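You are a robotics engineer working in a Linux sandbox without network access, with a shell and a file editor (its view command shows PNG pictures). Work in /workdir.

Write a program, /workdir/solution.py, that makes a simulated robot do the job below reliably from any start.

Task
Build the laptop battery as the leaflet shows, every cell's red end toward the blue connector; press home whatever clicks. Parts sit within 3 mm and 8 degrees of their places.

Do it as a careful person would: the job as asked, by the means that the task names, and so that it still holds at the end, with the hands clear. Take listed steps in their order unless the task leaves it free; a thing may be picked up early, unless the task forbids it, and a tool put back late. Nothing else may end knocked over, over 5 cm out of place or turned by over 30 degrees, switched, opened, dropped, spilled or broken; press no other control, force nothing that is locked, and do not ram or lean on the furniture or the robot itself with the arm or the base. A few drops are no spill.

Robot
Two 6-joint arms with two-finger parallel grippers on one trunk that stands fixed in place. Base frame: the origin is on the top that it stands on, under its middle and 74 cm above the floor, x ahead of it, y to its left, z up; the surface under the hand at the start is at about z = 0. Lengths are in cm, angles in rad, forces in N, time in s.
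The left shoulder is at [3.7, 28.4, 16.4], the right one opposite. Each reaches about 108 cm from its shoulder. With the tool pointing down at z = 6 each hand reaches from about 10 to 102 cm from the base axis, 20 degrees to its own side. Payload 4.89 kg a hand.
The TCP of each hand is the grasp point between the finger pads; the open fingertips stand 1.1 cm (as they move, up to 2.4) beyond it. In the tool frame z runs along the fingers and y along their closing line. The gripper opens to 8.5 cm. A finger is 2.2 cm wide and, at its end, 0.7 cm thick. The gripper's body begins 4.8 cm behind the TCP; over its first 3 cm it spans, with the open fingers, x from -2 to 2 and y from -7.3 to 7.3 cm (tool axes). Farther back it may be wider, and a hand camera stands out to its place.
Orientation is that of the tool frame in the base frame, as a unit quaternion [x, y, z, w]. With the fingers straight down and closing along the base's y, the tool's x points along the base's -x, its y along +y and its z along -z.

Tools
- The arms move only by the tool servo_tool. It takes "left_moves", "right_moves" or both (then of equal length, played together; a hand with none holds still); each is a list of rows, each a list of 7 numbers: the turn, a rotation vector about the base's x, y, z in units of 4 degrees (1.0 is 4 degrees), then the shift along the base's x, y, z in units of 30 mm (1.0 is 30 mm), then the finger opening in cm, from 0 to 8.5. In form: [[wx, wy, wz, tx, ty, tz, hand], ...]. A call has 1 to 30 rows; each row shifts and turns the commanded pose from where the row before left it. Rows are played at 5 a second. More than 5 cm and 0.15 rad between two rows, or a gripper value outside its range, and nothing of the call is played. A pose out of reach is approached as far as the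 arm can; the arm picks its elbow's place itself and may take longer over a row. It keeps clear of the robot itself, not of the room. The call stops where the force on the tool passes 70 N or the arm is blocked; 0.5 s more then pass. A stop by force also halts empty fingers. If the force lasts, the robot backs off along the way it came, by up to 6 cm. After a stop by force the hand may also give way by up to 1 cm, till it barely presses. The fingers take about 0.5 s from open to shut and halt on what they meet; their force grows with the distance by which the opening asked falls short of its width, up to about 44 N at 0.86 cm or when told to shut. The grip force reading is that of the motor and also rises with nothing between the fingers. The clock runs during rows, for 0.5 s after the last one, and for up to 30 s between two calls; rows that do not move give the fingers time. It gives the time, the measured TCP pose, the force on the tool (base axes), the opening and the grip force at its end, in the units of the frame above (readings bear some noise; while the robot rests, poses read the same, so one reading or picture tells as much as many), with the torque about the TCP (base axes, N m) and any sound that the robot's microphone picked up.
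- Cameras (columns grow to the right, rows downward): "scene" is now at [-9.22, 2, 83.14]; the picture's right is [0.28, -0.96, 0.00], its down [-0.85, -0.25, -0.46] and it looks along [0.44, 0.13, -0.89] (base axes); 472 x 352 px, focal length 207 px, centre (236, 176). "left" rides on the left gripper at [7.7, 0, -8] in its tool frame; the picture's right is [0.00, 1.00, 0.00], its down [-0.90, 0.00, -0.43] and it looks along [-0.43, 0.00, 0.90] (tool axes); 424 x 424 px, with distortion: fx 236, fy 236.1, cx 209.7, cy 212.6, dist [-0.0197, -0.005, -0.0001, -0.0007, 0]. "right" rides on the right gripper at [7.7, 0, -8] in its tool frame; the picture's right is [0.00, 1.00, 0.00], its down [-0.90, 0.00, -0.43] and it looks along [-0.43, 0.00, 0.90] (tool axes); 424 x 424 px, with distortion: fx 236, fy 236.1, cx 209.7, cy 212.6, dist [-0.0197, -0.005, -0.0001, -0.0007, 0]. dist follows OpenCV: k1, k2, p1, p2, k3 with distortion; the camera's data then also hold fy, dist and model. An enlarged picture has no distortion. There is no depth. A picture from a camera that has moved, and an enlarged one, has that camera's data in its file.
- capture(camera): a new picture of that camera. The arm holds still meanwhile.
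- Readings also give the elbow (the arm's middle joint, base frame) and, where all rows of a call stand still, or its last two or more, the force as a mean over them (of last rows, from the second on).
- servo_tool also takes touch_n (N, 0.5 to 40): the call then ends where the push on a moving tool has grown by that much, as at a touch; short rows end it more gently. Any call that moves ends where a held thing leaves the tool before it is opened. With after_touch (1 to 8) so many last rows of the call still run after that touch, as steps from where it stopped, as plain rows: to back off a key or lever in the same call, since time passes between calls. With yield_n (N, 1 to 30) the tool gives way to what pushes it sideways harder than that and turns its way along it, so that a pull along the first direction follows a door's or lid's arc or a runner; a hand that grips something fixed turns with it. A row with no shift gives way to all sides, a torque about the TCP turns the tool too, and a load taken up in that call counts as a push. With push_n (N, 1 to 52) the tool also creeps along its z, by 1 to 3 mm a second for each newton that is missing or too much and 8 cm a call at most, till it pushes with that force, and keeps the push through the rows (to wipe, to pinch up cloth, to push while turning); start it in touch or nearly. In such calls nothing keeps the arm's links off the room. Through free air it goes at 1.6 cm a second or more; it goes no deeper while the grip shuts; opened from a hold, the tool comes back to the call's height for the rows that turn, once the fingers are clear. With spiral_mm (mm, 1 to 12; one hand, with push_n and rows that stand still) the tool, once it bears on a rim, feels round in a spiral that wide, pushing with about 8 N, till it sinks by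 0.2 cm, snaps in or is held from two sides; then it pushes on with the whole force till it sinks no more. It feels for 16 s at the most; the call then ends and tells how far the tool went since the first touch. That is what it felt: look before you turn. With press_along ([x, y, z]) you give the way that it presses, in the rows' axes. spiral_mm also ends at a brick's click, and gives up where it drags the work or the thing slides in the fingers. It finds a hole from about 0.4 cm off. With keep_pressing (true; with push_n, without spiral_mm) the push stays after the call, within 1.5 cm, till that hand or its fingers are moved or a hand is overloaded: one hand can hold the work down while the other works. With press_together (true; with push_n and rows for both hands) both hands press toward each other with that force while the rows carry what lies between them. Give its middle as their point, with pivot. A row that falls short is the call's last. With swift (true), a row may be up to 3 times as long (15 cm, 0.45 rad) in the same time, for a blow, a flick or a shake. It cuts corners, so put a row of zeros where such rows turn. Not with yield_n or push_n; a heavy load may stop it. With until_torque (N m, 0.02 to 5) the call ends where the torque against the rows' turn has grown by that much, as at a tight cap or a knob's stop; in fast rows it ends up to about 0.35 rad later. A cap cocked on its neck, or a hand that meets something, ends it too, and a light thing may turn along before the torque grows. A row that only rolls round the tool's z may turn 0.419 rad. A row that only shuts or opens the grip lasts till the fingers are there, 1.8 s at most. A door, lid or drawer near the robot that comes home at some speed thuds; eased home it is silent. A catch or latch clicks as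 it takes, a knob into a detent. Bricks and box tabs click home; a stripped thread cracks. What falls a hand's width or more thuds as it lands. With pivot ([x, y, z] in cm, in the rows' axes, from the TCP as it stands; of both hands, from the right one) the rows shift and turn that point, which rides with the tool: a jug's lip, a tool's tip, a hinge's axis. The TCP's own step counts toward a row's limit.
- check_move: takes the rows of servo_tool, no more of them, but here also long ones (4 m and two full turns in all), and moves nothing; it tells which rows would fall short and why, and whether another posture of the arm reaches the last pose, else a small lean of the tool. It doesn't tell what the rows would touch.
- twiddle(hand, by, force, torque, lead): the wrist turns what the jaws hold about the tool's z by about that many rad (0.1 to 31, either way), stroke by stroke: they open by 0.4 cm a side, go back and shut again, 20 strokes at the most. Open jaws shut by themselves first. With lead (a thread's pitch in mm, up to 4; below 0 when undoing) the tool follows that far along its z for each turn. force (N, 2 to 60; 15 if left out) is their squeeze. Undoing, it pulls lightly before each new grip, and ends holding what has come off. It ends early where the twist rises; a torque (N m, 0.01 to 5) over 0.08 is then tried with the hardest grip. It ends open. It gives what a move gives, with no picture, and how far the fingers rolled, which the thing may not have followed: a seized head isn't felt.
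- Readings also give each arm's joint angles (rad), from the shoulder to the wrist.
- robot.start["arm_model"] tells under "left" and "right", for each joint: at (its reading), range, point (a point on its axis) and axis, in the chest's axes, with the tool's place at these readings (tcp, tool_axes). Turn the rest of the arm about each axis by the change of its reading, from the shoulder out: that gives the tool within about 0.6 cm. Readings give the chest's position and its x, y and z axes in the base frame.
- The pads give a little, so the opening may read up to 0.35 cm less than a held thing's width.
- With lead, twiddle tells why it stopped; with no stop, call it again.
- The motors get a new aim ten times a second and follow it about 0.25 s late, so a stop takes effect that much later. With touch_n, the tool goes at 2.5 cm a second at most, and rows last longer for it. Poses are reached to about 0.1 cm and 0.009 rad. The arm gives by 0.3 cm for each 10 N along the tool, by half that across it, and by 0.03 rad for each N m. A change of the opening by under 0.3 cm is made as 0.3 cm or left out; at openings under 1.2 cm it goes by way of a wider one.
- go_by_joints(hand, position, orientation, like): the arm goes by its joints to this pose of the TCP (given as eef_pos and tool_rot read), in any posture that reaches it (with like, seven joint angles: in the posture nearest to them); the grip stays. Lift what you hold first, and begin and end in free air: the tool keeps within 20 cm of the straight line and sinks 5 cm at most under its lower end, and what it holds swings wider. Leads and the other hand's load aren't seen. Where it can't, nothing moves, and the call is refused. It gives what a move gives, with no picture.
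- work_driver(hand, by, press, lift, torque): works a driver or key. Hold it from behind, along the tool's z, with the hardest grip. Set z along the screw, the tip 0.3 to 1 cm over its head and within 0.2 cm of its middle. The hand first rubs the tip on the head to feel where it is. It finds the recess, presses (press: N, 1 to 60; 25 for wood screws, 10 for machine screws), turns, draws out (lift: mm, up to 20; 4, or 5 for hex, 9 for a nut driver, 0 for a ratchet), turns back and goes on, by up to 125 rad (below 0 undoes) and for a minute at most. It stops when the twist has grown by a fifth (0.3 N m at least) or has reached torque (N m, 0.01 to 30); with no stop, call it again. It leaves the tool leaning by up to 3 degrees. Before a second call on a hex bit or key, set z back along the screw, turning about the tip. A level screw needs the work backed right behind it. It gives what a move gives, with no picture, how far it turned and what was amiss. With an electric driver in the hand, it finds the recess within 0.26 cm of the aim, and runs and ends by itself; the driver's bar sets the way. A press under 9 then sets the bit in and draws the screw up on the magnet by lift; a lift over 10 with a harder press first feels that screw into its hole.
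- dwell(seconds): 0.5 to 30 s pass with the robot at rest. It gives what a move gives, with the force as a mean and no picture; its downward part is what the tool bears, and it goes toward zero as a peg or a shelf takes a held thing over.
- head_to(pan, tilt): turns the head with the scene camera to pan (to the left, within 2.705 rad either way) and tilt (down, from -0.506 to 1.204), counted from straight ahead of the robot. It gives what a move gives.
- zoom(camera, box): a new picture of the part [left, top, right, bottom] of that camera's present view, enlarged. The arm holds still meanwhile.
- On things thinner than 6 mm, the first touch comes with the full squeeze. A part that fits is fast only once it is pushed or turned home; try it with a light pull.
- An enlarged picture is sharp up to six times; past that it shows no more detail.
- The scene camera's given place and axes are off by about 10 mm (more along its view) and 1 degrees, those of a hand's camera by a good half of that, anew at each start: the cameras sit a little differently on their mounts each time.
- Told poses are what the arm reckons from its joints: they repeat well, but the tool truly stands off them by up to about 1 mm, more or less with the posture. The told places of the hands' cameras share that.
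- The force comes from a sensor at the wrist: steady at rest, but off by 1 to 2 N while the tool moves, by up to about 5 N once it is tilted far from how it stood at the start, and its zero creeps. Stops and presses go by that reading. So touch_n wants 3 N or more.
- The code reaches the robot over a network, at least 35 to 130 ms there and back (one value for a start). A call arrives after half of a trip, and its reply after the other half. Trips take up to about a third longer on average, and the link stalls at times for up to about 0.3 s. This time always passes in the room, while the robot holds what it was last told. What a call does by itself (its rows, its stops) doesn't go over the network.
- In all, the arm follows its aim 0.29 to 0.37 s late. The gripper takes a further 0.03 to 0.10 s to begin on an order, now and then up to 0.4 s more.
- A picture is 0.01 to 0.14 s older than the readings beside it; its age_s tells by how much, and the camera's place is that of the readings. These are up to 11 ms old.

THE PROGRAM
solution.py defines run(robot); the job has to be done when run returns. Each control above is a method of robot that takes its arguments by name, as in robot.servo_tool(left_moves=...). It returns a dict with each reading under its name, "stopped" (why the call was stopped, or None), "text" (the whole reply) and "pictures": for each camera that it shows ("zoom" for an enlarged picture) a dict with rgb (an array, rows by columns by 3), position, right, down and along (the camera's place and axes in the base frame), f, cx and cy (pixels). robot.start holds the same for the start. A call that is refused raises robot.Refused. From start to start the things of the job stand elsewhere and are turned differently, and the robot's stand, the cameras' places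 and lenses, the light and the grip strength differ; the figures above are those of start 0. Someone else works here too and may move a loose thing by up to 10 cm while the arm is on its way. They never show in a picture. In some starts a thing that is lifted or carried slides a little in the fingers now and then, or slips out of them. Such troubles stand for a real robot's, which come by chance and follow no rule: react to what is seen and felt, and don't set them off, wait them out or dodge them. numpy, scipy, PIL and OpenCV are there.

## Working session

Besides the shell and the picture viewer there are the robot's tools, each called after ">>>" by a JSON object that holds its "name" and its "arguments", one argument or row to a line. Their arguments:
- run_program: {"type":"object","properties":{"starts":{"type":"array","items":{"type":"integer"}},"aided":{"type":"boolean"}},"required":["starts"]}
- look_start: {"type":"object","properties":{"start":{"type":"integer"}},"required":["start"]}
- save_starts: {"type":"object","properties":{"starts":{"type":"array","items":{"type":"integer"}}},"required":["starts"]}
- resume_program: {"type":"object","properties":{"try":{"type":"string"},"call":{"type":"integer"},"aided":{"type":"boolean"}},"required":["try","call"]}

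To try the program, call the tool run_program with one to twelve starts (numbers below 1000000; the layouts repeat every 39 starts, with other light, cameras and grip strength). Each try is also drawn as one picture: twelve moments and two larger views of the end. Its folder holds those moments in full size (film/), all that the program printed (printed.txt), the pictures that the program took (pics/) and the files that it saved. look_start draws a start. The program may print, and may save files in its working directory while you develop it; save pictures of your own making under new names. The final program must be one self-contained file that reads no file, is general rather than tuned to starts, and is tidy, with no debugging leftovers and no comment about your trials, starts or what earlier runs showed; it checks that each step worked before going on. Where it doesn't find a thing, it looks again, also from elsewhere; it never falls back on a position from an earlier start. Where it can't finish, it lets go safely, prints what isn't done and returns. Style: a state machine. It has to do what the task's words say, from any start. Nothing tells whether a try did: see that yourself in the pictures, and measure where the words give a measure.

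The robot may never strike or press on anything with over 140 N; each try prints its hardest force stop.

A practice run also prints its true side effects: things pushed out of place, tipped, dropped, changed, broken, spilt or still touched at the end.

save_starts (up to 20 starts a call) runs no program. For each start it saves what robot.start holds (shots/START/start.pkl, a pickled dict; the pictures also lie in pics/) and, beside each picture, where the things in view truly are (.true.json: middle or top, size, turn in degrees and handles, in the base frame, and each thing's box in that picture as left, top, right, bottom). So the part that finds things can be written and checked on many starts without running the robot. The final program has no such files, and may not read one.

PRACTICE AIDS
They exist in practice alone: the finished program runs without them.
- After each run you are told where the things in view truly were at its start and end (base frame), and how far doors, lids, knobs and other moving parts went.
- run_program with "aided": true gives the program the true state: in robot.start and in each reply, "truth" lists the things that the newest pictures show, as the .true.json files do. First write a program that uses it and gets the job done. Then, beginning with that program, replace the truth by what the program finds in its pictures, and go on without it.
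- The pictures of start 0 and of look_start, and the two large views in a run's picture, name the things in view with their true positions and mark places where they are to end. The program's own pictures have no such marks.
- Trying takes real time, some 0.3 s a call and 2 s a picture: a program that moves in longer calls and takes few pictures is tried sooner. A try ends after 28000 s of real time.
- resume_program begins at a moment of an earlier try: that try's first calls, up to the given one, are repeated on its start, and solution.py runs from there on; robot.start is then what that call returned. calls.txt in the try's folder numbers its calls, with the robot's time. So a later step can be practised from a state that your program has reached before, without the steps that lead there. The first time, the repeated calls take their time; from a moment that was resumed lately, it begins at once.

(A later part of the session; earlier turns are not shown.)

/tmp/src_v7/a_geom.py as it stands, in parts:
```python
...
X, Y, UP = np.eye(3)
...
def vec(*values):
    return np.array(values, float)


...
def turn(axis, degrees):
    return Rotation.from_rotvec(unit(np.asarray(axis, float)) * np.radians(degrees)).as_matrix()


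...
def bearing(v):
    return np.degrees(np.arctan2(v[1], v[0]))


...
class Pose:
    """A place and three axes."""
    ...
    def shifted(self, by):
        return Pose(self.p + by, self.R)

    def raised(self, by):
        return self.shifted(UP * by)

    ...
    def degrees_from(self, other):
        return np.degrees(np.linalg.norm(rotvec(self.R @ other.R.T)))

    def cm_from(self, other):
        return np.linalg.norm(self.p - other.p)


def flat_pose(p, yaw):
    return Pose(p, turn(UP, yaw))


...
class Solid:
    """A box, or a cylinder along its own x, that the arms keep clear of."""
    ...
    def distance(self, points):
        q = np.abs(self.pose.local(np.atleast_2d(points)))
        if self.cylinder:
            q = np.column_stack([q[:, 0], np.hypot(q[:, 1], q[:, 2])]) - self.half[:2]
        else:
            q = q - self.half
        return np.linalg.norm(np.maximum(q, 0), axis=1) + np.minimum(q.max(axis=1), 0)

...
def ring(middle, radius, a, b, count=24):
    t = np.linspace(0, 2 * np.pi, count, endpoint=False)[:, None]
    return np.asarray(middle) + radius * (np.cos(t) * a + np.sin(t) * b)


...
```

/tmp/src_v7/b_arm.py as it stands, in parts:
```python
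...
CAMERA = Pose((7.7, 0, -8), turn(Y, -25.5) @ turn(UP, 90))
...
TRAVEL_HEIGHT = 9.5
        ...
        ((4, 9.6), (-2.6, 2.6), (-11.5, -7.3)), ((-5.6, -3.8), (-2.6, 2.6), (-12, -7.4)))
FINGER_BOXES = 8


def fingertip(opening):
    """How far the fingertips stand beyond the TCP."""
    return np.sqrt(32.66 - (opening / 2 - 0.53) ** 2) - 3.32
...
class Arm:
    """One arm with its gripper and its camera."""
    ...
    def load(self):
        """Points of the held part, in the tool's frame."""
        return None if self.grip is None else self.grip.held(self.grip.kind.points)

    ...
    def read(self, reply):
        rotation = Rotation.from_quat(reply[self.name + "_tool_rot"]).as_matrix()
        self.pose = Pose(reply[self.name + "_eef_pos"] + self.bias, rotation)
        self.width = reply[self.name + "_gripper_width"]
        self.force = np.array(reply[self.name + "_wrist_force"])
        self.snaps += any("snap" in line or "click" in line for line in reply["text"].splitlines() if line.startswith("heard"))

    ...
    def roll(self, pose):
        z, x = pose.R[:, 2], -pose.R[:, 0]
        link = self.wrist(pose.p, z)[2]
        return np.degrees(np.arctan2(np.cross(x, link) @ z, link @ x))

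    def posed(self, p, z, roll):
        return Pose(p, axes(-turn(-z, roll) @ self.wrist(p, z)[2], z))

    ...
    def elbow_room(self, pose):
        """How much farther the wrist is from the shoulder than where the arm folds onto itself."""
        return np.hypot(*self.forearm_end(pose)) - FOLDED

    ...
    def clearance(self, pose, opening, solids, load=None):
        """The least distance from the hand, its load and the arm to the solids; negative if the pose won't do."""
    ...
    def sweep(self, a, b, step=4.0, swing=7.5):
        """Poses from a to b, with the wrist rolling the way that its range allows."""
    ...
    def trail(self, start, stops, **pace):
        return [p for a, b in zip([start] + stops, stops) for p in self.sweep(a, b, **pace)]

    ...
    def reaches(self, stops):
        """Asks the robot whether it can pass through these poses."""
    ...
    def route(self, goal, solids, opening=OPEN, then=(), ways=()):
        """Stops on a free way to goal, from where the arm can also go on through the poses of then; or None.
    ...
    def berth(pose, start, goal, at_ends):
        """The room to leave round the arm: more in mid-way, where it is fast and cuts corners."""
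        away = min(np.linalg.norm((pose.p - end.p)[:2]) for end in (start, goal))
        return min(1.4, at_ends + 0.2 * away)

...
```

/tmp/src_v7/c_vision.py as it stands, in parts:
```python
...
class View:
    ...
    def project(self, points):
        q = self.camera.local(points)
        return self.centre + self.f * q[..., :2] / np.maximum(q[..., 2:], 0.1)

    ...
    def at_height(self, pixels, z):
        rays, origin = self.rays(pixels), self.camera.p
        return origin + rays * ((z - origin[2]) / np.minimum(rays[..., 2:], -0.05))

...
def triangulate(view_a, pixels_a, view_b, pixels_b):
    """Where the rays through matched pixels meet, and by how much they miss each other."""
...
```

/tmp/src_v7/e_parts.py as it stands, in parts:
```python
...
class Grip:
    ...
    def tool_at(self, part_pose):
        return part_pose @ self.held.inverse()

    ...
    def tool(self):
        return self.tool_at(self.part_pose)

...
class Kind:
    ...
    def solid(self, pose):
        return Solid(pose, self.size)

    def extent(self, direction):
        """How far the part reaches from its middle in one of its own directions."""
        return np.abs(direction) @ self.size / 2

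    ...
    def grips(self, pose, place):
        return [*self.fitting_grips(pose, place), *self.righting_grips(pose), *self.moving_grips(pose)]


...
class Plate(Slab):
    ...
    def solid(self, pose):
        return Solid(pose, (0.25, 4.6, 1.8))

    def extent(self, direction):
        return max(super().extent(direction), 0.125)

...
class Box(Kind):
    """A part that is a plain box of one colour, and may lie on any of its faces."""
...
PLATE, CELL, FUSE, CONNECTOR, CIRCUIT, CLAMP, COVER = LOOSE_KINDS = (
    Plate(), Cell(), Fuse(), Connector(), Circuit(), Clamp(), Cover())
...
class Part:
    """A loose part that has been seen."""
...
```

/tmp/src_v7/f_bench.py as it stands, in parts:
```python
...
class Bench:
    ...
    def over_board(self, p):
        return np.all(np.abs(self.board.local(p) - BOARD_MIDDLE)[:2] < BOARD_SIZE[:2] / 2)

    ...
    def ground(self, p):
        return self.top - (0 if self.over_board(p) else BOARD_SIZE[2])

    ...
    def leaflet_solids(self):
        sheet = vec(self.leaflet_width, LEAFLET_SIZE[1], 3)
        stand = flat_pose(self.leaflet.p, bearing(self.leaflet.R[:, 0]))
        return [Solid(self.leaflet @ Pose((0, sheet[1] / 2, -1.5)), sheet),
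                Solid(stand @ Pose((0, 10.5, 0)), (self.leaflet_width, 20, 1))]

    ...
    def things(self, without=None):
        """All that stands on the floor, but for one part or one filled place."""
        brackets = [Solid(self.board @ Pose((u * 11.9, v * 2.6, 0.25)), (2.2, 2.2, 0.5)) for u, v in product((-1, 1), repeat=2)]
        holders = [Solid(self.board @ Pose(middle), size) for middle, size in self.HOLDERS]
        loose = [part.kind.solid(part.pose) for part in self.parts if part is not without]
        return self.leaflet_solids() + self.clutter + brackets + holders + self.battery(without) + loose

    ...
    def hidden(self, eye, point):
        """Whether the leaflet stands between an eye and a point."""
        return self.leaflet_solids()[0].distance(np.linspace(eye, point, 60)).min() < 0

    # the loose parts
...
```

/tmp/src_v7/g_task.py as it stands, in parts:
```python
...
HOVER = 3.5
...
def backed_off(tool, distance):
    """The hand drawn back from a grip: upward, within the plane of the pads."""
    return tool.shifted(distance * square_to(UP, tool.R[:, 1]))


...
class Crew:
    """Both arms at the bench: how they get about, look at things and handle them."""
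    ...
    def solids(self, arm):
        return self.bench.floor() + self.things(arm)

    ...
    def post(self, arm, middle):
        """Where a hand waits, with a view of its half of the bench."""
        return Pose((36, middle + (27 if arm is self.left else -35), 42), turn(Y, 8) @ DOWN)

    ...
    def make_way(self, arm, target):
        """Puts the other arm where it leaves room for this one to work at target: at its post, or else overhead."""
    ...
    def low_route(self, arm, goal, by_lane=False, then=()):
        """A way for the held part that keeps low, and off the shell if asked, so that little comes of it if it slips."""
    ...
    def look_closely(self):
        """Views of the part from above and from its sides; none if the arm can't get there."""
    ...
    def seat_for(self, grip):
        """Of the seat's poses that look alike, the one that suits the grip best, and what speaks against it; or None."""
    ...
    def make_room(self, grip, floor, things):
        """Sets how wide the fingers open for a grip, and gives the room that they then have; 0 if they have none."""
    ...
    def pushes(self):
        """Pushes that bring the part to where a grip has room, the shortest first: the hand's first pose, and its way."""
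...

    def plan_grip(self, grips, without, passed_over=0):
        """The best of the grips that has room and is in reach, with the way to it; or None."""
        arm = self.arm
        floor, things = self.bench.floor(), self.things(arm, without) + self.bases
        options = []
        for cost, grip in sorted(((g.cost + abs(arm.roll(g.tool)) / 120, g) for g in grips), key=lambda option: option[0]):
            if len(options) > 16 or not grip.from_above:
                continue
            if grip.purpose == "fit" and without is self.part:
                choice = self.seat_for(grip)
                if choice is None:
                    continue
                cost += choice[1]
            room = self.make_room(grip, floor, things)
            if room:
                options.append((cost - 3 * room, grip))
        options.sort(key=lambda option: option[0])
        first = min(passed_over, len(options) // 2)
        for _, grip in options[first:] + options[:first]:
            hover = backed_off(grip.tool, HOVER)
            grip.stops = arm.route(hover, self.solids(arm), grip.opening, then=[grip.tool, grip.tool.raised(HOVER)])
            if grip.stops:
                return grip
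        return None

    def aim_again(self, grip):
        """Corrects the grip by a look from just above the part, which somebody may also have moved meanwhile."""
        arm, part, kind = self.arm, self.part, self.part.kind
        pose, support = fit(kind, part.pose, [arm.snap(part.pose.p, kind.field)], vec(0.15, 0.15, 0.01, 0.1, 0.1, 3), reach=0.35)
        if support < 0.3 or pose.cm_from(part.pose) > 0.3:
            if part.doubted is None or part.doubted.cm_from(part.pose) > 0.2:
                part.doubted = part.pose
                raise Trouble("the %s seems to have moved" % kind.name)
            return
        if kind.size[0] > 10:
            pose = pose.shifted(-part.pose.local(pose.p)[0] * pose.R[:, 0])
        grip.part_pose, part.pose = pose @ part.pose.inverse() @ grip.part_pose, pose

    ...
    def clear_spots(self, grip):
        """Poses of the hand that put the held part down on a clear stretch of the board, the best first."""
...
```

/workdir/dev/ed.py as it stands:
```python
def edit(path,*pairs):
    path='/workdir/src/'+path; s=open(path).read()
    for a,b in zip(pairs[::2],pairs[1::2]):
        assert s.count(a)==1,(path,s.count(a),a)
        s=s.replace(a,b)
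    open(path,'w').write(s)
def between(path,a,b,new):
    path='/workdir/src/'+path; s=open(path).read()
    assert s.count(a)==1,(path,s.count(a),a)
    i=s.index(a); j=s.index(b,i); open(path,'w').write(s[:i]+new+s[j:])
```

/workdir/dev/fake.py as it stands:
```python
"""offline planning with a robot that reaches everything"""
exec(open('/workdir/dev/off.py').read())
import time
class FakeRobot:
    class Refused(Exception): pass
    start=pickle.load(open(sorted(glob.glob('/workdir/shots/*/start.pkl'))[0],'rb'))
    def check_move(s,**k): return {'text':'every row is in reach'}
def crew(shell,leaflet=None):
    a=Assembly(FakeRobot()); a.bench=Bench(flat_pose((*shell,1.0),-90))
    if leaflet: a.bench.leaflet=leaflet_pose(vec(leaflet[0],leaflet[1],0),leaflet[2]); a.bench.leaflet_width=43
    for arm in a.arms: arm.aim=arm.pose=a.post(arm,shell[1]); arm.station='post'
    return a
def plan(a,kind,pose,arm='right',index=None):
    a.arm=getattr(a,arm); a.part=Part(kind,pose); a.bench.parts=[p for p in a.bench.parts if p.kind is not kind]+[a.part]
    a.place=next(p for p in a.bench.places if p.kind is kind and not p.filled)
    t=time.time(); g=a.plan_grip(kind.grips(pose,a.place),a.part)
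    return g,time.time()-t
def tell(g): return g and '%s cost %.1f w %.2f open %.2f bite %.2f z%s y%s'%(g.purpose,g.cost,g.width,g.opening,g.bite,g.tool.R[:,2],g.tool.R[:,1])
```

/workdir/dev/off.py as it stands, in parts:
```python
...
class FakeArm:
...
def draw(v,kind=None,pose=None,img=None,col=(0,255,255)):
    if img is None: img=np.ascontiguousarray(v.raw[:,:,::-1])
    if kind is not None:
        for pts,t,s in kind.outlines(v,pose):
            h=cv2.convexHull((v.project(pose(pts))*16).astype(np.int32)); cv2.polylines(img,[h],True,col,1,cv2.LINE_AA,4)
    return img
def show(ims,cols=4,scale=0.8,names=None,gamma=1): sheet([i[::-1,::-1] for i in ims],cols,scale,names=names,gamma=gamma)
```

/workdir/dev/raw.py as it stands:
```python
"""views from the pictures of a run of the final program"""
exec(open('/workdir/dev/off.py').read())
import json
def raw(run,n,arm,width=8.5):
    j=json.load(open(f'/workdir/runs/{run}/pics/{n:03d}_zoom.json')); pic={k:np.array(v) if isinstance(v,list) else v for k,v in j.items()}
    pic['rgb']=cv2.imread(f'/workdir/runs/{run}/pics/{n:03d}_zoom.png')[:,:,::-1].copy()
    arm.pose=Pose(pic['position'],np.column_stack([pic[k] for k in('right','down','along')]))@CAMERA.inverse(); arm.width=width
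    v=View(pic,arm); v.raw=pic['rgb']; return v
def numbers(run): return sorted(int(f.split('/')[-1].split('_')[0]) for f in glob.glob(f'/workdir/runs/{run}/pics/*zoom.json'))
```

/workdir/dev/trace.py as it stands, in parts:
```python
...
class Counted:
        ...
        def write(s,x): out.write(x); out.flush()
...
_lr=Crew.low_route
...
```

View /tmp/m.png

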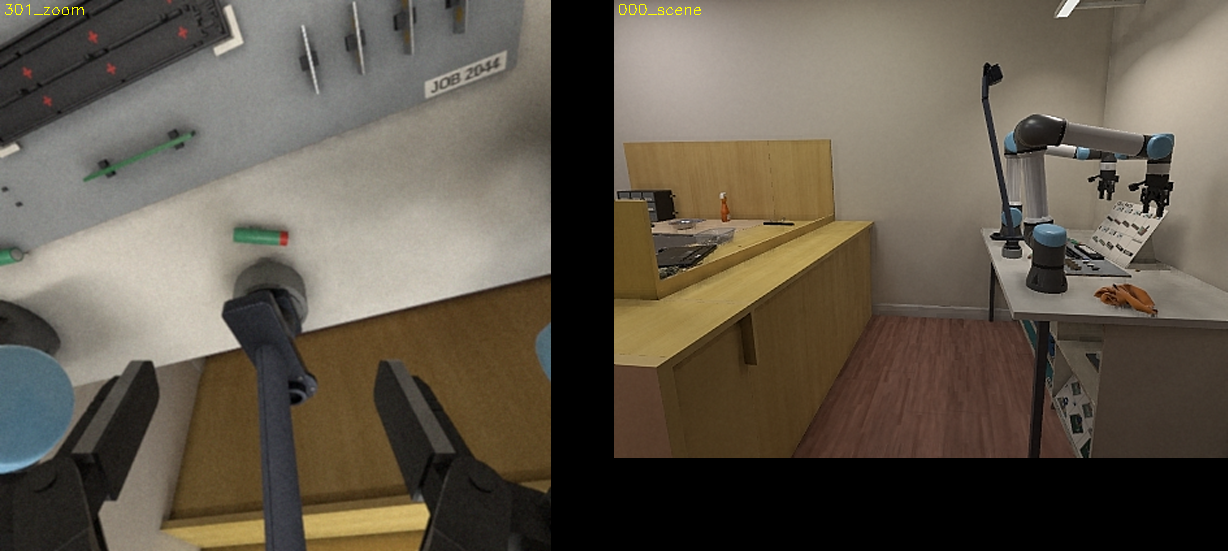

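```bash
cd /workdir && python3 - <<'E'
exec(open('/workdir/dev/raw.py').read())
D,arms,V=load('032_start22')
f=lambda x,y:np.array([[423-x,423-y]],float)
print(triangulate(V[84],f(240,351),V[125],f(648-424,250)))
print(triangulate(V[84],f(240,351),V[127],f(1092-848,243)))
for z in (9,10,11,12): print(z,V[84].at_height(f(132,346),z),V[84].at_height(f(250,360),z),V[125].at_height(f(200,231),z),V[125].at_height(f(241,300),z))
a=FakeArm('right'); v=raw('034_start22',301,a); 
im=draw(v)
for z in(0,3.5): cv2.polylines(im,[v.project(ring((0,0,z),5,X,Y)).astype(np.int32)],True,(0,255,255))
show([im[::-1,::-1][150:,100:330]],1,3)
R=pickle.load(open('runs/034_start22/reach.pkl','rb')); print(R[3][3]); print(R[18][3])
E
```

```text
(array([[ 7.03, -2.27, 10.34]]), array([0.26]))
(array([[ 7.02, -2.28, 10.32]]), array([0.31]))
9 [[6.72 2.15 9.  ]] [[ 6.21 -3.16  9.  ]] [[ 7.57 -2.1   9.  ]] [[ 6.56 -2.76  9.  ]]
10 [[ 7.07  2.3  10.  ]] [[ 6.58 -2.78 10.  ]] [[ 7.47 -2.12 10.  ]] [[ 6.56 -2.72 10.  ]]
11 [[ 7.41  2.44 11.  ]] [[ 6.94 -2.41 11.  ]] [[ 7.37 -2.14 11.  ]] [[ 6.55 -2.68 11.  ]]
12 [[ 7.75  2.59 12.  ]] [[ 7.31 -2.04 12.  ]] [[ 7.28 -2.16 12.  ]] [[ 6.55 -2.64 12.  ]]
right hand would fall short: row 26 (row 26: the arm would meet the robot's body; short by 0.3 cm and 0.0 rad; no clear posture reaches the last pose from here; it does with the tool turned by [0.262, 0.0, 0.0] rad about the base axes)
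right hand would fall short: row 28 (row 28: the arm would meet the robot's body; short by 0.7 cm and 0.0 rad; no clear posture reaches the last pose from here; it does with the tool turned by [-0.192, 0.192, 0.0] rad about the base axes)
```

View /tmp/m.png

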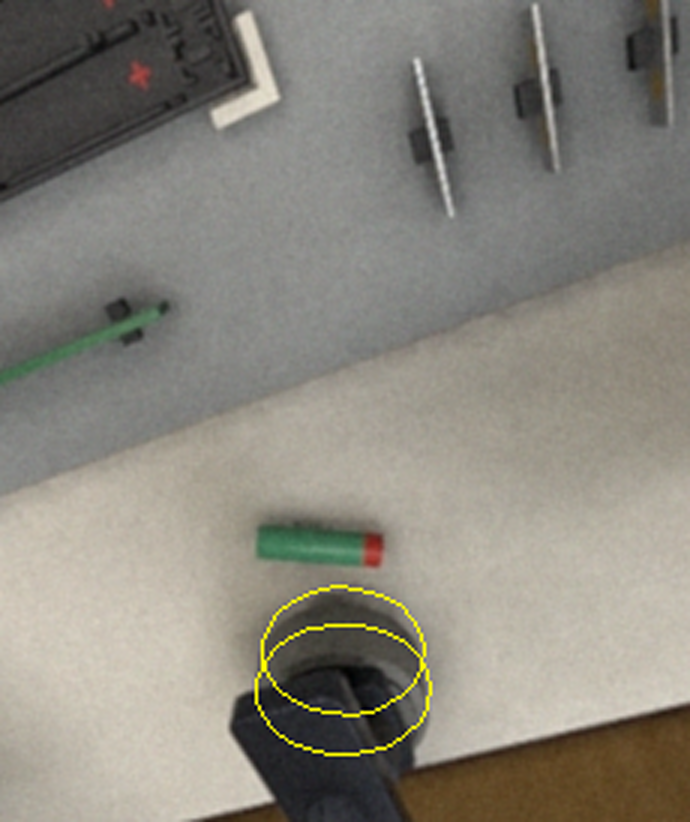

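```bash
cd /workdir && python3 - <<'E'
import pickle,glob,numpy as np
seen={}
for d in sorted(glob.glob('runs/0[123]*_start*')):
    s=int(d.split('start')[-1])%39
    if s in seen and len(seen[s][1])>=8: continue
    try: D=pickle.load(open(d+'/log.pkl','rb'))
    except Exception: continue
    L=[l for l in D['log'] if l['tag'] in('survey','calibrate','take_stock','search')]
    sh=[t for l in L for t in l['truth'] if 'lower battery' in t['name']]
    if not sh: continue
    first=[]
    for l in D['log']:
        if l['tag'] not in('survey','calibrate','take_stock'): break
        for t in l['truth']:
            if any(k in t['name'] for k in('green','fuse','connector')) and not any(np.allclose(t['centre'],f['centre'],atol=0.5) for f in first): first.append(t)
    seen[s]=(sh[0]['centre'],first)
for s,(c,F) in sorted(seen.items()):
    print(s,c[:2],' '.join('%s(%.0f,%.0f)'%(t['name'][0],*t['centre'][:2]) for t in F), len(F))
E
```

```text
0 [29.8, 5.5] g(26,48) g(23,24) g(43,33) g(28,24) g(23,34) g(34,24) c(42,-9) t(42,-28) 8
1 [29.8, 5.5] g(18,32) g(22,23) g(29,38) g(28,24) g(38,31) g(34,24) c(41,-14) t(40,-26) 8
2 [29.8, 5.5] g(27,34) g(18,24) g(41,32) g(28,24) g(17,36) g(47,7) c(42,-14) t(45,-28) 8
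3 [34.8, 10.5] g(46,35) g(25,41) g(44,41) g(33,29) g(38,53) g(43,27) c(46,-8) t(47,-23) 8
4 [34.8, 10.5] g(48,42) g(22,-2) g(21,32) g(46,32) g(32,51) g(42,27) c(50,-5) t(56,-14) 8
5 [34.8, 10.5] g(22,41) g(22,31) g(32,43) g(33,29) g(46,43) g(41,32) c(47,-9) t(48,-20) 8
6 [34.8, 10.5] g(45,41) g(26,45) g(30,38) g(33,29) g(23,37) g(44,29) c(42,-8) t(48,-22) 8
7 [34.8, 5.5] g(48,30) g(22,26) g(26,36) g(33,24) g(42,39) g(39,24) c(41,-14) t(48,-24) 8
8 [34.8, 10.5] g(24,39) g(42,38) g(36,44) g(33,29) g(48,38) g(44,30) c(47,-10) t(48,-22) 8
9 [29.8, 5.5] g(18,38) g(19,29) g(28,34) g(28,24) g(36,46) g(38,22) c(42,-11) t(51,-22) 8
10 [29.8, 10.5] g(28,48) g(23,29) g(43,43) g(28,29) g(19,36) g(37,28) c(36,-8) t(45,-18) 8
11 [29.8, 10.5] g(43,38) g(34,41) g(18,42) g(28,27) g(17,34) g(40,28) c(41,-9) t(40,-20) 8
12 [34.8, 10.5] g(23,36) g(20,47) g(30,31) g(38,32) g(47,42) g(44,28) c(48,-7) t(42,-27) 8
13 [29.8, 10.5] g(19,41) g(18,29) g(40,40) g(32,32) g(28,41) g(37,31) c(41,-5) t(41,-20) 8
14 [34.8, 20.5] g(33,52) g(46,43) g(24,57) g(33,39) g(42,64) g(39,39) c(44,3) t(48,-7) 8
15 [34.8, 15.5] g(22,35) g(48,45) g(26,56) g(34,33) g(41,46) g(46,31) c(42,-6) t(53,-11) 8
16 [34.8, 10.5] g(27,34) g(26,50) g(22,34) g(52,28) g(41,40) g(43,32) c(46,-6) t(46,-21) 8
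17 [29.8, 5.5] g(19,32) g(43,32) g(25,36) g(30,26) g(34,40) g(41,26) c(45,7) t(50,-24) 8
18 [34.8, 10.5] g(22,42) g(24,34) g(44,34) g(33,29) g(42,45) g(39,29) c(43,-7) t(47,-25) 8
19 [29.8, 5.5] g(21,31) g(26,39) g(49,28) g(28,24) g(33,38) g(38,24) c(36,-12) t(40,-24) 8
22 [29.8, 5.5] g(18,37) g(9,-2) g(18,29) g(32,22) g(37,35) g(40,25) c(33,-9) t(50,-20) 8
26 [29.8, 5.5] g(31,36) g(23,24) g(25,33) g(28,24) g(53,37) g(34,27) c(42,-12) t(40,-24) 8
```

```bash
cd /workdir && python3 - <<'E'
exec(open('dev/ed.py').read())
edit('b_arm.py','''FINGER_BOXES = 8
''','''FINGER_BOXES = 8
# The head camera's mast between the arms: its foot, the block on that, and the pole.
MAST = [Solid(Pose((0, 0, 4), turn(Y, 90)), (8, 11.2, 11.2), cylinder=True), Solid(Pose((-1, 0, 9)), (17, 5.6, 3)),
        Solid(Pose((-7.6, 0, 40), turn(Y, 77.5)), (62, 4.8, 4.8), cylinder=True)]
''')
edit('f_bench.py','''        return self.leaflet_solids() + self.clutter + brackets''','''        return MAST + self.leaflet_solids() + self.clutter + brackets''',
'''        """Whether the leaflet stands between an eye and a point."""
        return self.leaflet_solids()[0].distance(np.linspace(eye, point, 60)).min() < 0
''','''        """Whether the leaflet or the mast stands between an eye and a point."""
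        return any(solid.distance(np.linspace(eye, point, 60)).min() < 0 for solid in (self.leaflet_solids()[0], *MAST[1:]))
''')
between('g_task.py','    def plan_grip(self','    def aim_again','''    def roomy(self, grips, without):
        """Those of the grips that have room, the most natural first, each with what speaks against it."""
        arm = self.arm
        floor, things = self.bench.floor(), self.things(arm, without) + self.bases
        for cost, grip in sorted(((g.cost + abs(arm.roll(g.tool)) / 120, g) for g in grips if g.from_above), key=lambda option: option[0]):
            choice = self.seat_for(grip) if grip.purpose == "fit" and without is self.part else (None, 0)
            room = choice and self.make_room(grip, floor, things)
            if room:
                yield cost + choice[1] - 3 * room, grip

    def plan_grip(self, grips, without, passed_over=0):
        """The best of the grips that has room and is in reach, with the way to it; or None."""
        arm, options = self.arm, self.roomy(grips, without)
        best = sorted(islice(options, 17), key=lambda option: option[0])
        first = min(passed_over, len(best) // 2)
        for _, grip in chain(best[first:], best[:first], islice(options, passed_over % 3, None, 3)):
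            hover = backed_off(grip.tool, HOVER)
            grip.stops = arm.route(hover, self.solids(arm), grip.opening, then=[grip.tool, grip.tool.raised(HOVER)])
            if grip.stops:
                return grip
        return None

''')
E
./build.sh final; cat > dev/sweep.py <<'E'
exec(open('/workdir/dev/fake.py').read())
import sys
kind={'cell':CELL,'fuse':FUSE,'conn':CONNECTOR}[sys.argv[1]]; shell=(float(sys.argv[2]),5.5)
rng=np.random.default_rng(int(sys.argv[3]))
a=crew(shell,(shell[0]+16.5,5.5,-90))
a.bench.parts=[Part(COVER,flat_pose((shell[0]+9.7,5.5,1.85),-90)),Part(CIRCUIT,flat_pose((shell[0]-8,5.5,1.95),-90))]
a.bench.sighted=True
def fake_moves(arm):
    def play(poses,**k): arm.aim=arm.pose=poses[-1]; arm.station=None; return False
    arm.play=play
for arm in a.arms: fake_moves(arm)
def attempt(pose):
    res=[]
    on_left = pose.p[1] - a.bench.board.p[1] > (-14 if kind is CELL else 14)
    for arm in a.arms if on_left else a.arms[::-1]:
        for x in a.arms: x.aim=x.pose=a.post(x,shell[1]); x.station='post'; x.grip=None
        a.arm=arm; a.part=Part(kind,pose); a.bench.parts=a.bench.parts[:2]+[a.part]; a.place=next(p for p in a.bench.places if p.kind is kind)
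        try: a.make_way(arm,pose.p)
        except Trouble as t: res.append('noway'); continue
        arm.snap=lambda *k,arm=arm: type('V',(),dict(camera=arm.pose@CAMERA))
        if not a.look_closely(): res.append('nolook'); continue
        g=a.plan_grip(kind.grips(pose,a.place),a.part)
        if not g: res.append('nogrip'); continue
        arm.aim=arm.pose=g.tool.raised(3); arm.grip=g; arm.width=g.width
        if g.purpose=='fit':
            seat=a.seat_for(g)[0]; ok=a.low_route(arm,g.tool_at(seat).raised(kind.entry+1.2),True)
        else: ok=any(a.low_route(arm,t.raised(3),then=[t]) for t in a.clear_spots(g)[:30])
        arm.grip=None; arm.width=8.5
        return res+[g.purpose+('' if ok else ' NOROUTE')]
    a.arm=a.left if pose.p[1]-shell[1]>14 else a.right
    return res+['push' if next(a.pushes(),None) else 'NOPUSH']
for n in range(int(sys.argv[4])):
    while True:
        p=vec(rng.uniform(5,60),rng.uniform(-35,50),0)
        rot=turn(UP,rng.uniform(0,360))@(np.eye(3) if kind is CELL else Box.FACES[rng.integers(3)])
        pose=Pose(p+UP*(a.bench.ground(p)+kind.extent(rot[2])),rot); a.bench.parts=a.bench.parts[:2]; body=pose(kind.points)
        if min(s.distance(body).min() for s in a.bench.things()+a.bases)>0.3 and len({a.bench.ground(b) for b in body})==1 and (not a.bench.over_board(p) or n%4==0): break
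    t=time.time(); r=attempt(pose)
    print(p[:2].round(1),round(bearing(rot[:,0])),r,'%.0fs'%(time.time()-t),'BAD' if r[-1] not in('fit','move','roll') else '',flush=True)
E
nproc; (timeout 550 python3 dev/sweep.py cell 29.8 1 60 > /tmp/sw1.txt 2>&1 &) ; (timeout 550 python3 dev/sweep.py fuse 29.8 2 60 > /tmp/sw2.txt 2>&1 &); sleep 240; cat /tmp/sw1.txt; echo; cat /tmp/sw2.txt
```

```text
unused globals []
attrs never used []
lines 2487 longest 145
2
[33.2 45.8] 52 ['fit'] 0s 
[ 6.5 29. ] -166 ['nolook', 'fit'] 1s 
[7.2 9.9] 165 ['fit'] 1s 
[ 8.4 19.5] -53 ['fit'] 1s 
[ 37.6 -12.9] -58 ['fit'] 0s 
[13.1 34.7] -114 ['nogrip', 'move'] 2s 
[52.4 39.5] 170 ['fit'] 0s 
[ 20.1 -34.4] -128 ['move'] 1s 
[ 58.  -22.2] 174 ['fit'] 1s 
[ 6.3 22.2] -29 ['fit'] 1s 
[50.5 40.3] -122 ['fit'] 0s 
[ 50.7 -29.7] -63 ['fit'] 0s 
[14.  -3.1] 114 ['fit'] 1s 
[  5.3 -12.7] 152 ['fit'] 1s 
[10.8 18.8] 137 ['fit'] 1s 
[  9.  -13.1] -85 ['fit'] 1s 
[28.2 21.5] 164 ['fit'] 0s 
[ 11.  -17.7] 102 ['fit'] 1s 
[58.4 30.8] -75 ['move'] 3s 
[ 51.6 -24.4] -96 ['fit'] 0s 
[15.3 -1.6] 83 ['nogrip', 'nogrip', 'push'] 3s BAD
[16.1 49. ] -87 ['move'] 1s 
[32.1 47.6] 103 ['fit'] 0s 
[ 54.8 -33.6] 109 ['fit'] 0s 
[38.3 33.5] -133 ['fit'] 0s 
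[ 12.  -16.1] -158 ['fit'] 1s 
[  6.9 -19.1] -117 ['fit'] 1s 
[13.5  8.4] 52 ['fit'] 1s 
[  7.5 -20.1] 69 ['fit'] 1s 
[57.5 32.7] -118 ['fit NOROUTE'] 1s BAD
[51.5 44.8] 8 ['fit'] 0s 
[11.5 -4.4] 34 ['fit'] 2s 
[ 38.  -12.9] 95 ['fit'] 0s 
[ 26.2 -33.3] 29 ['fit'] 1s 
[ 50.4 -29.7] 33 ['fit'] 0s 
[12.3 -2.1] 122 ['fit'] 2s 
[11.2  4.6] 33 ['fit'] 1s 
[49.4 31.9] -30 ['fit'] 1s 
[  6.3 -29.4] -13 ['nolook', 'fit'] 2s 
[40.5 45.5] 126 ['fit'] 0s 
[ 46.5 -29.4] 60 ['fit'] 0s 
[  8.6 -30.6] 76 ['nolook', 'fit'] 2s 
[  7.6 -29.2] 29 ['nolook', 'fit'] 1s 
[ 46.  -24.2] -70 ['fit'] 0s 
[ 50.7 -19.9] -134 ['fit NOROUTE'] 1s BAD
[ 50.8 -30.6] -62 ['fit'] 0s 
[49.7 43.5] -121 ['fit'] 0s 
[57.  34.1] -7 ['fit NOROUTE'] 0s BAD
[ 38.8 -13.7] 36 ['fit'] 0s 
[20.8 45.5] -14 ['move'] 1s 
[ 10.  -17.2] -3 ['fit'] 1s 
[10.7 -1.5] 49 ['move'] 3s 
[55.5 37.8] 80 ['fit'] 0s 
[35.5 43.7] 1 ['fit'] 0s 
[20.8 46.8] 95 ['move'] 1s 
[44.3 47. ] -85 ['fit'] 0s 
[19.9 18.3] -71 ['fit'] 0s 
[53.9 42. ] -35 ['fit'] 0s 
[10.4 -3. ] 164 ['fit'] 1s 
[  6.1 -10.5] -79 ['fit'] 1s 

[19.4 -9.6] -67 ['move'] 1s 
[  8.  -11.6] -123 ['fit'] 1s 
[13.3  1.8] -119 ['move'] 2s 
[33.1 40.8] -81 ['move'] 1s 
[ 10.9 -26.1] 73 ['move'] 1s 
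[29.1 40.8] -139 ['move'] 2s 
[ 7.1 24.7] 164 ['nolook', 'fit'] 1s 
[ 14.4 -19.6] -143 ['move'] 1s 
[ 11.2 -33.3] -60 ['nolook', 'move'] 3s 
[32.7 44.7] -90 ['move'] 1s 
[21.3 43.8] -78 ['move'] 1s 
[ 5.7 -9.8] 4 ['move'] 1s 
[ 11.1 -30.1] -7 ['move'] 1s 
[ 13.1 -17.2] 159 ['roll'] 1s 
[ 57.9 -29.9] 75 ['move'] 1s 
[ 47.4 -29.6] 67 ['roll'] 1s 
[30.1 21.8] -35 ['roll'] 1s 
[ 48.7 -30.5] -8 ['roll'] 1s 
[15.6 11.6] 104 ['move'] 2s 
[ 10.8 -34.7] -34 ['nolook', 'nogrip', 'NOPUSH'] 4s BAD
[ 50. -25.] -12 ['fit'] 1s 
[13.4  9. ] -116 ['fit'] 1s 
[ 11.1 -18.4] 24 ['roll'] 1s 
[ 58.  -33.8] -76 ['roll'] 1s 
[45.  42.2] 97 ['fit'] 1s 
[ 7.3 24.5] 102 ['nolook', 'fit'] 1s 
[ 19.6 -34. ] -39 ['roll'] 1s 
[ 57.6 -20.5] 55 ['roll'] 2s 
[37.9 49.1] -13 ['move'] 1s 
[ 17.7 -29.4] 61 ['nogrip', 'move'] 2s 
[ 13.8 -19.8] 110 ['move'] 1s 
[14.9 -9.5] 20 ['roll'] 1s 
[ 6.2 -7.6] -80 ['fit'] 2s 
[17.2 41. ] 109 ['nogrip', 'nogrip', 'NOPUSH'] 3s BAD
[11.   1.5] 160 ['move'] 2s 
[57.4 31. ] 47 ['move'] 3s 
[55.5 34.4] 124 ['roll'] 1s 
[51.8 30.3] -122 ['roll'] 2s 
[25.2 40.7] 118 ['move'] 1s 
[10.1 27. ] 39 ['nolook', 'roll'] 1s 
[27.7 31.3] 19 ['roll'] 1s 
[12.9 -9.2] 132 ['roll'] 1s 
[44.4  3.6] 102 ['nogrip', 'nogrip', 'NOPUSH'] 5s BAD
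[ 54.3 -17.7] 80 ['move NOROUTE'] 5s BAD
[58.1 36.8] -174 ['roll'] 1s 
[25.7 49. ] -95 ['move'] 1s 
[  5.6 -18.4] 5 ['nolook', 'move'] 1s 
[10.7 10.6] -1 ['roll'] 1s 
[ 36.  -18.3] 19 ['roll'] 1s 
[ 46.  -32.9] 18 ['fit'] 1s 
[14.3 28.9] -62 ['roll'] 1s 
[ 40.4 -32.8] 31 ['fit'] 1s 
[11.6  3.4] -54 ['move'] 3s 
[14.6 32.8] -1 ['nogrip', 'move'] 2s 
[ 43.8 -31.2] -123 ['roll'] 1s 
[ 48.5 -31.6] 6 ['roll'] 1s 
[ 54.2 -20. ] -28 ['move'] 3s 
[39.2 43.6] -175 ['fit'] 1s 
[ 36.4 -34.5] -84 ['move'] 1s 
[ 58.5 -26.8] 157 ['roll'] 1s 
```

```bash
cd /workdir && python3 - <<'E'
s=open('dev/sweep.py').read()
s=s.replace("for n in range(int(sys.argv[4])):","for n in range(int(sys.argv[4]) if __name__=='__main__' and sys.argv[4]!='0' else 0):")
s=s.replace("p=vec(rng.uniform(5,60),rng.uniform(-35,50),0)","p=vec(rng.uniform(*XR),rng.uniform(*YR),0)").replace("def fake_moves","XR,YR=eval(sys.argv[5]) if len(sys.argv)>5 else ((5,60),(-35,50))\ndef fake_moves")
open('dev/sweep.py','w').write(s)
E
python3 - <<'E'
import sys; sys.argv=['','cell','29.8','1','0']
exec(open('/workdir/dev/sweep.py').read())
_tr=Arm.trail
for p,yaw in (((57.5,32.7),-118),((50.7,-19.9),-134),((57,34.1),-7)):
    pose=flat_pose((*p,0.9),yaw); print(attempt(pose))
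    arm=a.arm; g=a.plan_grip.__func__ 
    for x in a.arms: x.aim=x.pose=a.post(x,5.5)
    g=a.plan_grip(CELL.grips(pose,a.place),a.part); print(tell(g),'roll',arm.roll(g.tool)); arm.aim=arm.pose=g.tool.raised(3); arm.grip=g
    goal=g.tool_at(a.seat_for(g)[0]).raised(3.3); S=a.solids(arm)
    def tr(self,start,stops,**k):
        P=_tr(self,start,stops,**k); m=min(1.0, *(arm.clearance(e,g.width,S,arm.load) for e in (start,goal)))-0.05
        r=[arm.clearance(q,g.width,S,arm.load)-arm.berth(q,start,goal,m) for q in P]; i=int(np.argmin(r))
        print('  ',len(stops),'margin %.2f worst %.2f at'%(m,r[i]),P[i].p,'roll %d'%arm.roll(P[i])); return P
    Arm.trail=tr; a.low_route(arm,goal,True); Arm.trail=_tr; arm.grip=None
E
```

```text
['fit NOROUTE']
fit cost 1.2 w 1.80 open 2.90 bite 2.64 z[ 0.23 -0.12 -0.97] y[ 0.85 -0.45  0.26] roll -126.32349001157827
   4 margin 0.68 worst -2.74 at [50.28 29.28  7.43] roll -110
   5 margin 0.68 worst -2.41 at [50.28 29.28  8.13] roll -110
   1 margin 0.68 worst -2.89 at [50.82 28.32  6.28] roll -111
   3 margin 0.68 worst -2.51 at [52.37 29.48  9.5 ] roll -114
   4 margin 0.68 worst -1.01 at [51.82 30.98 11.2 ] roll -121
   5 margin 0.68 worst 0.11 at [57.02 32.95  7.71] roll -126
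   5 margin 0.68 worst 0.11 at [57.02 32.95  7.71] roll -126
['fit NOROUTE']
fit cost 0.8 w 1.80 open 2.90 bite 2.26 z[ 0.12  0.12 -0.98] y[-0.72  0.69  0.  ] roll 38.25327773685666
   4 margin 0.89 worst -1.94 at [ 47.35 -18.24   7.64] roll 43
   5 margin 0.89 worst -1.77 at [ 47.35 -18.24   8.34] roll 43
   1 margin 0.89 worst -2.90 at [ 48.44 -16.89   6.29] roll 38
   3 margin 0.89 worst -2.69 at [ 48.44 -16.89   9.5 ] roll 38
   4 margin 0.89 worst -1.52 at [ 49.03 -19.02  10.11] roll 38
   5 margin 0.89 worst -0.31 at [ 48.61 -20.2    9.88] roll 37
   3 margin 0.89 worst -1.52 at [ 49.03 -19.02  10.11] roll 38
   2 margin 0.89 worst -2.30 at [ 47.82 -18.     7.72] roll 38
['fit NOROUTE']
fit cost 1.2 w 1.80 open 2.90 bite 2.64 z[-0.03 -0.26 -0.97] y[ 0.12  0.96 -0.26] roll -21.32908899016745
   4 margin 0.95 worst -2.09 at [48.62 29.39  7.44] roll -42
   5 margin 0.95 worst -2.09 at [48.62 29.39  8.14] roll -42
   1 margin 0.95 worst -2.89 at [48.26 27.51  6.44] roll -34
   3 margin 0.95 worst -2.61 at [49.3  28.34  9.5 ] roll -33
   4 margin 0.95 worst 0.10 at [30.65 13.25  7.48] roll -61
   4 margin 0.95 worst 0.02 at [54.89 33.74 10.21] roll -22
```

```bash
cd /workdir && python3 - <<'E'
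exec(open('dev/ed.py').read())
between('b_arm.py','        height = max(TRAVEL_HEIGHT, min(start','    @staticmethod\n    def berth','''        refusals = 0
        for stops in chain(ways, self.ways(goal, lambda pose: self.clearance(pose, opening, solids, load))):
            stops = [b for a, b in zip([start] + stops, stops) if a.cm_from(b) > 0.01 or a.degrees_from(b) > 0.1] or [goal]
            poses = self.trail(start, stops, step=2.0, swing=10)
            room = (self.clearance(p, opening, solids, load) - self.berth(p, start, goal, margin) for p in poses)
            if all(r >= 0 for r in room):
                if self.reaches(stops + list(then)):
                    return stops
                refusals += 1
                if refusals > 1 + len(ways):
                    break
        return None

    def ways(self, goal, room):
        """Lists of stops that may lead to goal, the plainest first; room tells how free a pose is."""
        start = self.aim
        height = max(TRAVEL_HEIGHT, min(start.p[2], goal.p[2]))
        risen, over = (pose.raised(max(0, height - pose.p[2])) for pose in (start, goal))
        middle = self.posed(vec(31, (start.p[1] + goal.p[1]) / 2, max(height, 18)), -UP, (self.roll(start) + self.roll(goal)) / 2)

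        def abreast(*poses):
            return [pose.shifted(vec(np.clip(pose.p[0], 30, 36) - pose.p[0], 0, 3)) for pose in poses]

        yield from ([goal], [risen, over, goal], [risen, middle, over, goal], [risen, *abreast(risen, over), over, goal],
                    [risen, middle, goal], [middle, goal])
        for rise in (0, 6):
            leave, enter = (max((pose.shifted(vec(0, aside, rise)) for aside in (0, 5, -5)), key=room) for pose in (risen, over))
            yield [risen, leave, *abreast(leave, enter), enter, over, goal]

''')
E
./build.sh final; (timeout 550 python3 dev/sweep.py cell 29.8 1 90 "((44,62),(-30,40))" > /tmp/sw1.txt 2>&1 &) ; (timeout 550 python3 dev/sweep.py fuse 29.8 2 70 "((44,62),(-30,40))" > /tmp/sw2.txt 2>&1 &); sleep 280; wc -l /tmp/sw?.txt; grep -v "\['\(fit\|move\|roll\)'\]" /tmp/sw1.txt; echo; grep -v "\['\(fit\|move\|roll\)'\]" /tmp/sw2.txt
```

```text
unused globals []
attrs never used []
lines 2500 longest 145
  90 /tmp/sw1.txt
  70 /tmp/sw2.txt
 160 total
[59.5 31.4] 170 ['fit NOROUTE'] 2s BAD
[ 61.3 -19.5] 174 ['fit NOROUTE'] 3s BAD
[58.9 32. ] -122 ['fit NOROUTE'] 1s BAD
[ 56.6 -21. ] 135 ['fit NOROUTE'] 2s BAD
[ 57.4 -21.1] -70 ['fit NOROUTE'] 1s BAD
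[57.1 30.8] 18 ['fit NOROUTE'] 2s BAD
[54.1 30.9] 71 ['fit NOROUTE'] 1s BAD
[60.  33.4] -35 ['fit NOROUTE'] 1s BAD
[60.7 31.1] 49 ['fit NOROUTE'] 2s BAD
[60.8 33.1] -103 ['fit NOROUTE'] 1s BAD
[59.5 34.5] -23 ['fit NOROUTE'] 1s BAD
[58.4 32.4] -8 ['fit NOROUTE'] 1s BAD
[ 57.9 -22.4] -19 ['fit NOROUTE'] 2s BAD
[61.5 28.6] 4 ['nogrip', 'nogrip', 'NOPUSH'] 9s BAD
[61.8 32. ] 0 ['fit NOROUTE'] 1s BAD

[ 58.7 -21.8] -12 ['fit NOROUTE'] 2s BAD
[44.4 -7.4] -80 ['nogrip', 'nogrip', 'NOPUSH'] 5s BAD
[ 60.9 -17.8] -60 ['move NOROUTE'] 6s BAD
[ 54.7 -16.9] 162 ['move NOROUTE'] 7s BAD
```

```bash
cd /workdir && python3 - <<'E'
import sys; sys.argv=['','cell','29.8','1','0']
exec(open('/workdir/dev/sweep.py').read())
_tr=Arm.trail; _lr=Crew.low_route
def lr(self,arm,goal,*k,**kw):
    S=self.solids(arm); g=arm.grip; print(tell(g),'roll',arm.roll(g.tool),'->',arm.roll(goal))
    def tr(s,start,stops,**k):
        P=_tr(s,start,stops,**k); m=min(1.0, *(arm.clearance(e,g.width,S,arm.load) for e in (start,goal)))-0.05
        r=[arm.clearance(q,g.width,S,arm.load)-arm.berth(q,start,goal,m) for q in P]; i=int(np.argmin(r))
        j=np.argmin([arm.clearance(P[i],g.width,[s],arm.load) for s in S])
        print('  ',len(stops),'margin %.2f worst %.2f at'%(m,r[i]),P[i].p,'roll %d'%arm.roll(P[i]),'solid',j,S[j].pose.p, 'elbow %.1f'%arm.elbow_room(P[i])); return P
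    Arm.trail=tr; r=_lr(self,arm,goal,*k,**kw); Arm.trail=_tr; return r
Crew.low_route=lr
for p,yaw in (((59.5,31.4),170),((56.6,-21),135),((57.1,30.8),18)):
    pose=flat_pose((*p,0.9),yaw); print(attempt(pose))
E
```

```text
fit cost 1.2 w 1.80 open 2.90 bite 2.64 z[-0.04 -0.25 -0.97] y[ 0.17  0.95 -0.26] roll -20.672320998064336 -> 118.74213791296742
   4 margin 0.37 worst -2.84 at [52.6  28.81  7.43] roll 14 solid 5 [55.35  5.5  12.67] elbow 21.9
   5 margin 0.37 worst -2.78 at [52.6  28.81  8.13] roll 14 solid 5 [55.35  5.5  12.67] elbow 22.2
   1 margin 0.37 worst -2.90 at [51.55 26.74  6.35] roll 18 solid 5 [55.35  5.5  12.67] elbow 20.9
   3 margin 0.37 worst -2.90 at [53.16 27.78  9.5 ] roll 10 solid 5 [55.35  5.5  12.67] elbow 23.4
   4 margin 0.37 worst -2.58 at [56.02 30.76 10.56] roll -11 solid 5 [55.35  5.5  12.67] elbow 26.2
   5 margin 0.37 worst -1.43 at [55.66 31.93 10.  ] roll -21 solid 5 [55.35  5.5  12.67] elbow 25.6
   3 margin 0.37 worst -2.58 at [56.02 30.76 10.56] roll -11 solid 5 [55.35  5.5  12.67] elbow 26.2
   2 margin 0.37 worst -2.85 at [54.55 30.28  8.05] roll -8 solid 5 [55.35  5.5  12.67] elbow 23.8
   7 margin 0.37 worst -0.30 at [59.59 31.93  9.5 ] roll -20 solid 5 [55.35  5.5  12.67] elbow 29.1
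   7 margin 0.37 worst -0.30 at [59.59 31.93  9.5 ] roll -20 solid 5 [55.35  5.5  12.67] elbow 29.1
['fit NOROUTE']
fit cost 1.2 w 1.80 open 2.90 bite 2.64 z[ 0.18  0.18 -0.97] y[0.68 0.68 0.26] roll -49.51313405050974 -> 36.78929979229377
   4 margin 0.75 worst -2.53 at [ 47.17 -16.5    7.44] roll -2 solid 5 [55.35  5.5  12.67] elbow 18.2
   5 margin 0.75 worst -2.18 at [ 47.17 -16.5    8.14] roll -2 solid 5 [55.35  5.5  12.67] elbow 18.5
   1 margin 0.75 worst -2.90 at [ 50.41 -13.51   6.27] roll -29 solid 5 [55.35  5.5  12.67] elbow 20.7
   3 margin 0.75 worst -2.90 at [ 51.57 -15.09   9.5 ] roll -33 solid 5 [55.35  5.5  12.67] elbow 21.7
   4 margin 0.75 worst -1.88 at [ 53.07 -19.22  10.56] roll -44 solid 5 [55.35  5.5  12.67] elbow 21.3
   5 margin 0.75 worst -0.63 at [ 54.38 -21.38   9.77] roll -49 solid 5 [55.35  5.5  12.67] elbow 20.6
   3 margin 0.75 worst -1.88 at [ 53.07 -19.22  10.56] roll -44 solid 5 [55.35  5.5  12.67] elbow 21.3
   2 margin 0.75 worst -2.55 at [ 51.77 -18.33   8.05] roll -41 solid 5 [55.35  5.5  12.67] elbow 19.9
   7 margin 0.75 worst -0.27 at [ 56.22 -21.38   9.5 ] roll -49 solid 5 [55.35  5.5  12.67] elbow 22.1
   7 margin 0.75 worst -0.27 at [ 56.22 -21.38   9.5 ] roll -49 solid 5 [55.35  5.5  12.67] elbow 22.1
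['fit NOROUTE']
fit cost 2.1 w 1.80 open 2.90 bite 2.26 z[-0.09 -0.3  -0.95] y[-0.3   0.92 -0.26] roll 4.63967347285185 -> -54.82256768765584
   4 margin -0.01 worst -2.87 at [48.77 27.29  7.59] roll -23 solid 5 [55.35  5.5  12.67] elbow 19.7
   5 margin -0.01 worst -2.87 at [48.77 27.29  8.29] roll -23 solid 5 [55.35  5.5  12.67] elbow 20.0
   1 margin -0.01 worst -2.90 at [51.04 27.09  6.43] roll -9 solid 5 [55.35  5.5  12.67] elbow 21.3
   3 margin -0.01 worst -2.86 at [49.47 25.99  9.5 ] roll -12 solid 5 [55.35  5.5  12.67] elbow 21.4
   4 margin -0.01 worst -1.88 at [53.81 30.24 10.63] roll 0 solid 5 [55.35  5.5  12.67] elbow 25.0
   5 margin -0.01 worst -0.66 at [53.44 31.48 10.05] roll 3 solid 5 [55.35  5.5  12.67] elbow 24.6
   3 margin -0.01 worst -1.88 at [53.81 30.24 10.63] roll 0 solid 5 [55.35  5.5  12.67] elbow 25.0
   2 margin -0.01 worst -1.87 at [52.38 29.73  8.3 ] roll 0 solid 5 [55.35  5.5  12.67] elbow 22.7
   7 margin -0.01 worst -0.46 at [57.31 31.48  9.5 ] roll 4 solid 5 [55.35  5.5  12.67] elbow 28.0
   7 margin -0.01 worst -0.46 at [57.31 31.48  9.5 ] roll 4 solid 5 [55.35  5.5  12.67] elbow 28.0
['fit NOROUTE']
```

```bash
cd /workdir && python3 - <<'E'
exec(open('dev/ed.py').read())
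between('b_arm.py','    def ways(self','    @staticmethod\n    def berth','''    def ways(self, goal, room):
        """Lists of stops that may lead to goal, the plainest first; room tells how free a pose is."""
        start = self.aim
        height = max(TRAVEL_HEIGHT, min(start.p[2], goal.p[2]))

        def lifted(*poses):
            return [pose.raised(max(0, height - pose.p[2])) for pose in poses]

        def abreast(*poses):
            return [pose.shifted(vec(np.clip(pose.p[0], 30, 36) - pose.p[0], 0, 3)) for pose in poses]

        risen, over = lifted(start, goal)
        middle = self.posed(vec(31, (start.p[1] + goal.p[1]) / 2, max(height, 18)), -UP, (self.roll(start) + self.roll(goal)) / 2)
        yield from ([goal], [risen, over, goal], [risen, middle, over, goal], [risen, *abreast(risen, over), over, goal],
                    [risen, middle, goal], [middle, goal])
        for wide in (5, 9):
            leave, enter = (max((pose.shifted(vec(0, aside, 1)) for aside in (0, wide, -wide)), key=room) for pose in (start, goal))
            risen, over = lifted(leave, enter)
            yield [leave, risen, *abreast(risen, over), over, enter, goal]

''')
E
./build.sh final; (timeout 550 python3 dev/sweep.py cell 29.8 1 90 "((44,62),(-30,40))" > /tmp/sw1.txt 2>&1 &) ; (timeout 550 python3 dev/sweep.py fuse 29.8 2 70 "((44,62),(-30,40))" > /tmp/sw2.txt 2>&1 &); sleep 150; wc -l /tmp/sw?.txt; grep -v "\['\(fit\|move\|roll\)'\]" /tmp/sw1.txt; echo; grep -v "\['\(fit\|move\|roll\)'\]" /tmp/sw2.txt
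```

```text
unused globals []
attrs never used []
lines 2504 longest 145
  90 /tmp/sw1.txt
  70 /tmp/sw2.txt
 160 total

[44.4 -7.4] -80 ['nogrip', 'nogrip', 'NOPUSH'] 5s BAD
```

```bash
cd /workdir && sed -i 's/and (not a.bench.over_board(p) or n%4==0)/and (len(sys.argv)>5 or not a.bench.over_board(p) or n%4==0)/' dev/sweep.py && (timeout 550 python3 dev/sweep.py cell 29.8 3 50 "((4,17),(-9,9))" > /tmp/sw1.txt 2>&1; timeout 200 python3 dev/sweep.py cell 29.8 3 20 "((42,47),(-16,26))" > /tmp/sw3.txt 2>&1  ) & (timeout 550 python3 dev/sweep.py conn 29.8 4 40 "((4,17),(-9,9))" > /tmp/sw2.txt 2>&1; timeout 200 python3 dev/sweep.py fuse 29.8 3 30 "((42,47),(-16,26))" > /tmp/sw4.txt 2>&1 ) ; wait; wc -l /tmp/sw?.txt; for i in 1 2 3 4; do echo; grep -v "\['\(fit\|move\|roll\)'\]" /tmp/sw$i.txt; done
```

```text
  50 /tmp/sw1.txt
  40 /tmp/sw2.txt
  20 /tmp/sw3.txt
  30 /tmp/sw4.txt
 140 total

[6.3 4.8] -22 ['nogrip', 'move'] 4s 
[4.2 5.6] 156 ['nogrip', 'nogrip', 'NOPUSH'] 7s BAD

[7.1 0.1] 26 ['nogrip', 'nogrip', 'NOPUSH'] 17s BAD

[ 44.8 -15.4] 91 ['nogrip', 'nogrip', 'NOPUSH'] 4s BAD
[44.8  1.8] 90 ['nogrip', 'nogrip', 'NOPUSH'] 3s BAD
[ 44.9 -11.7] -91 ['nogrip', 'nogrip', 'NOPUSH'] 3s BAD
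[44.9 15.8] 91 ['nogrip', 'nogrip', 'NOPUSH'] 3s BAD

[44.9  3.8] -82 ['nogrip', 'nogrip', 'NOPUSH'] 6s BAD
[44.5 22.9] -33 ['nogrip', 'nogrip', 'NOPUSH'] 5s BAD
```

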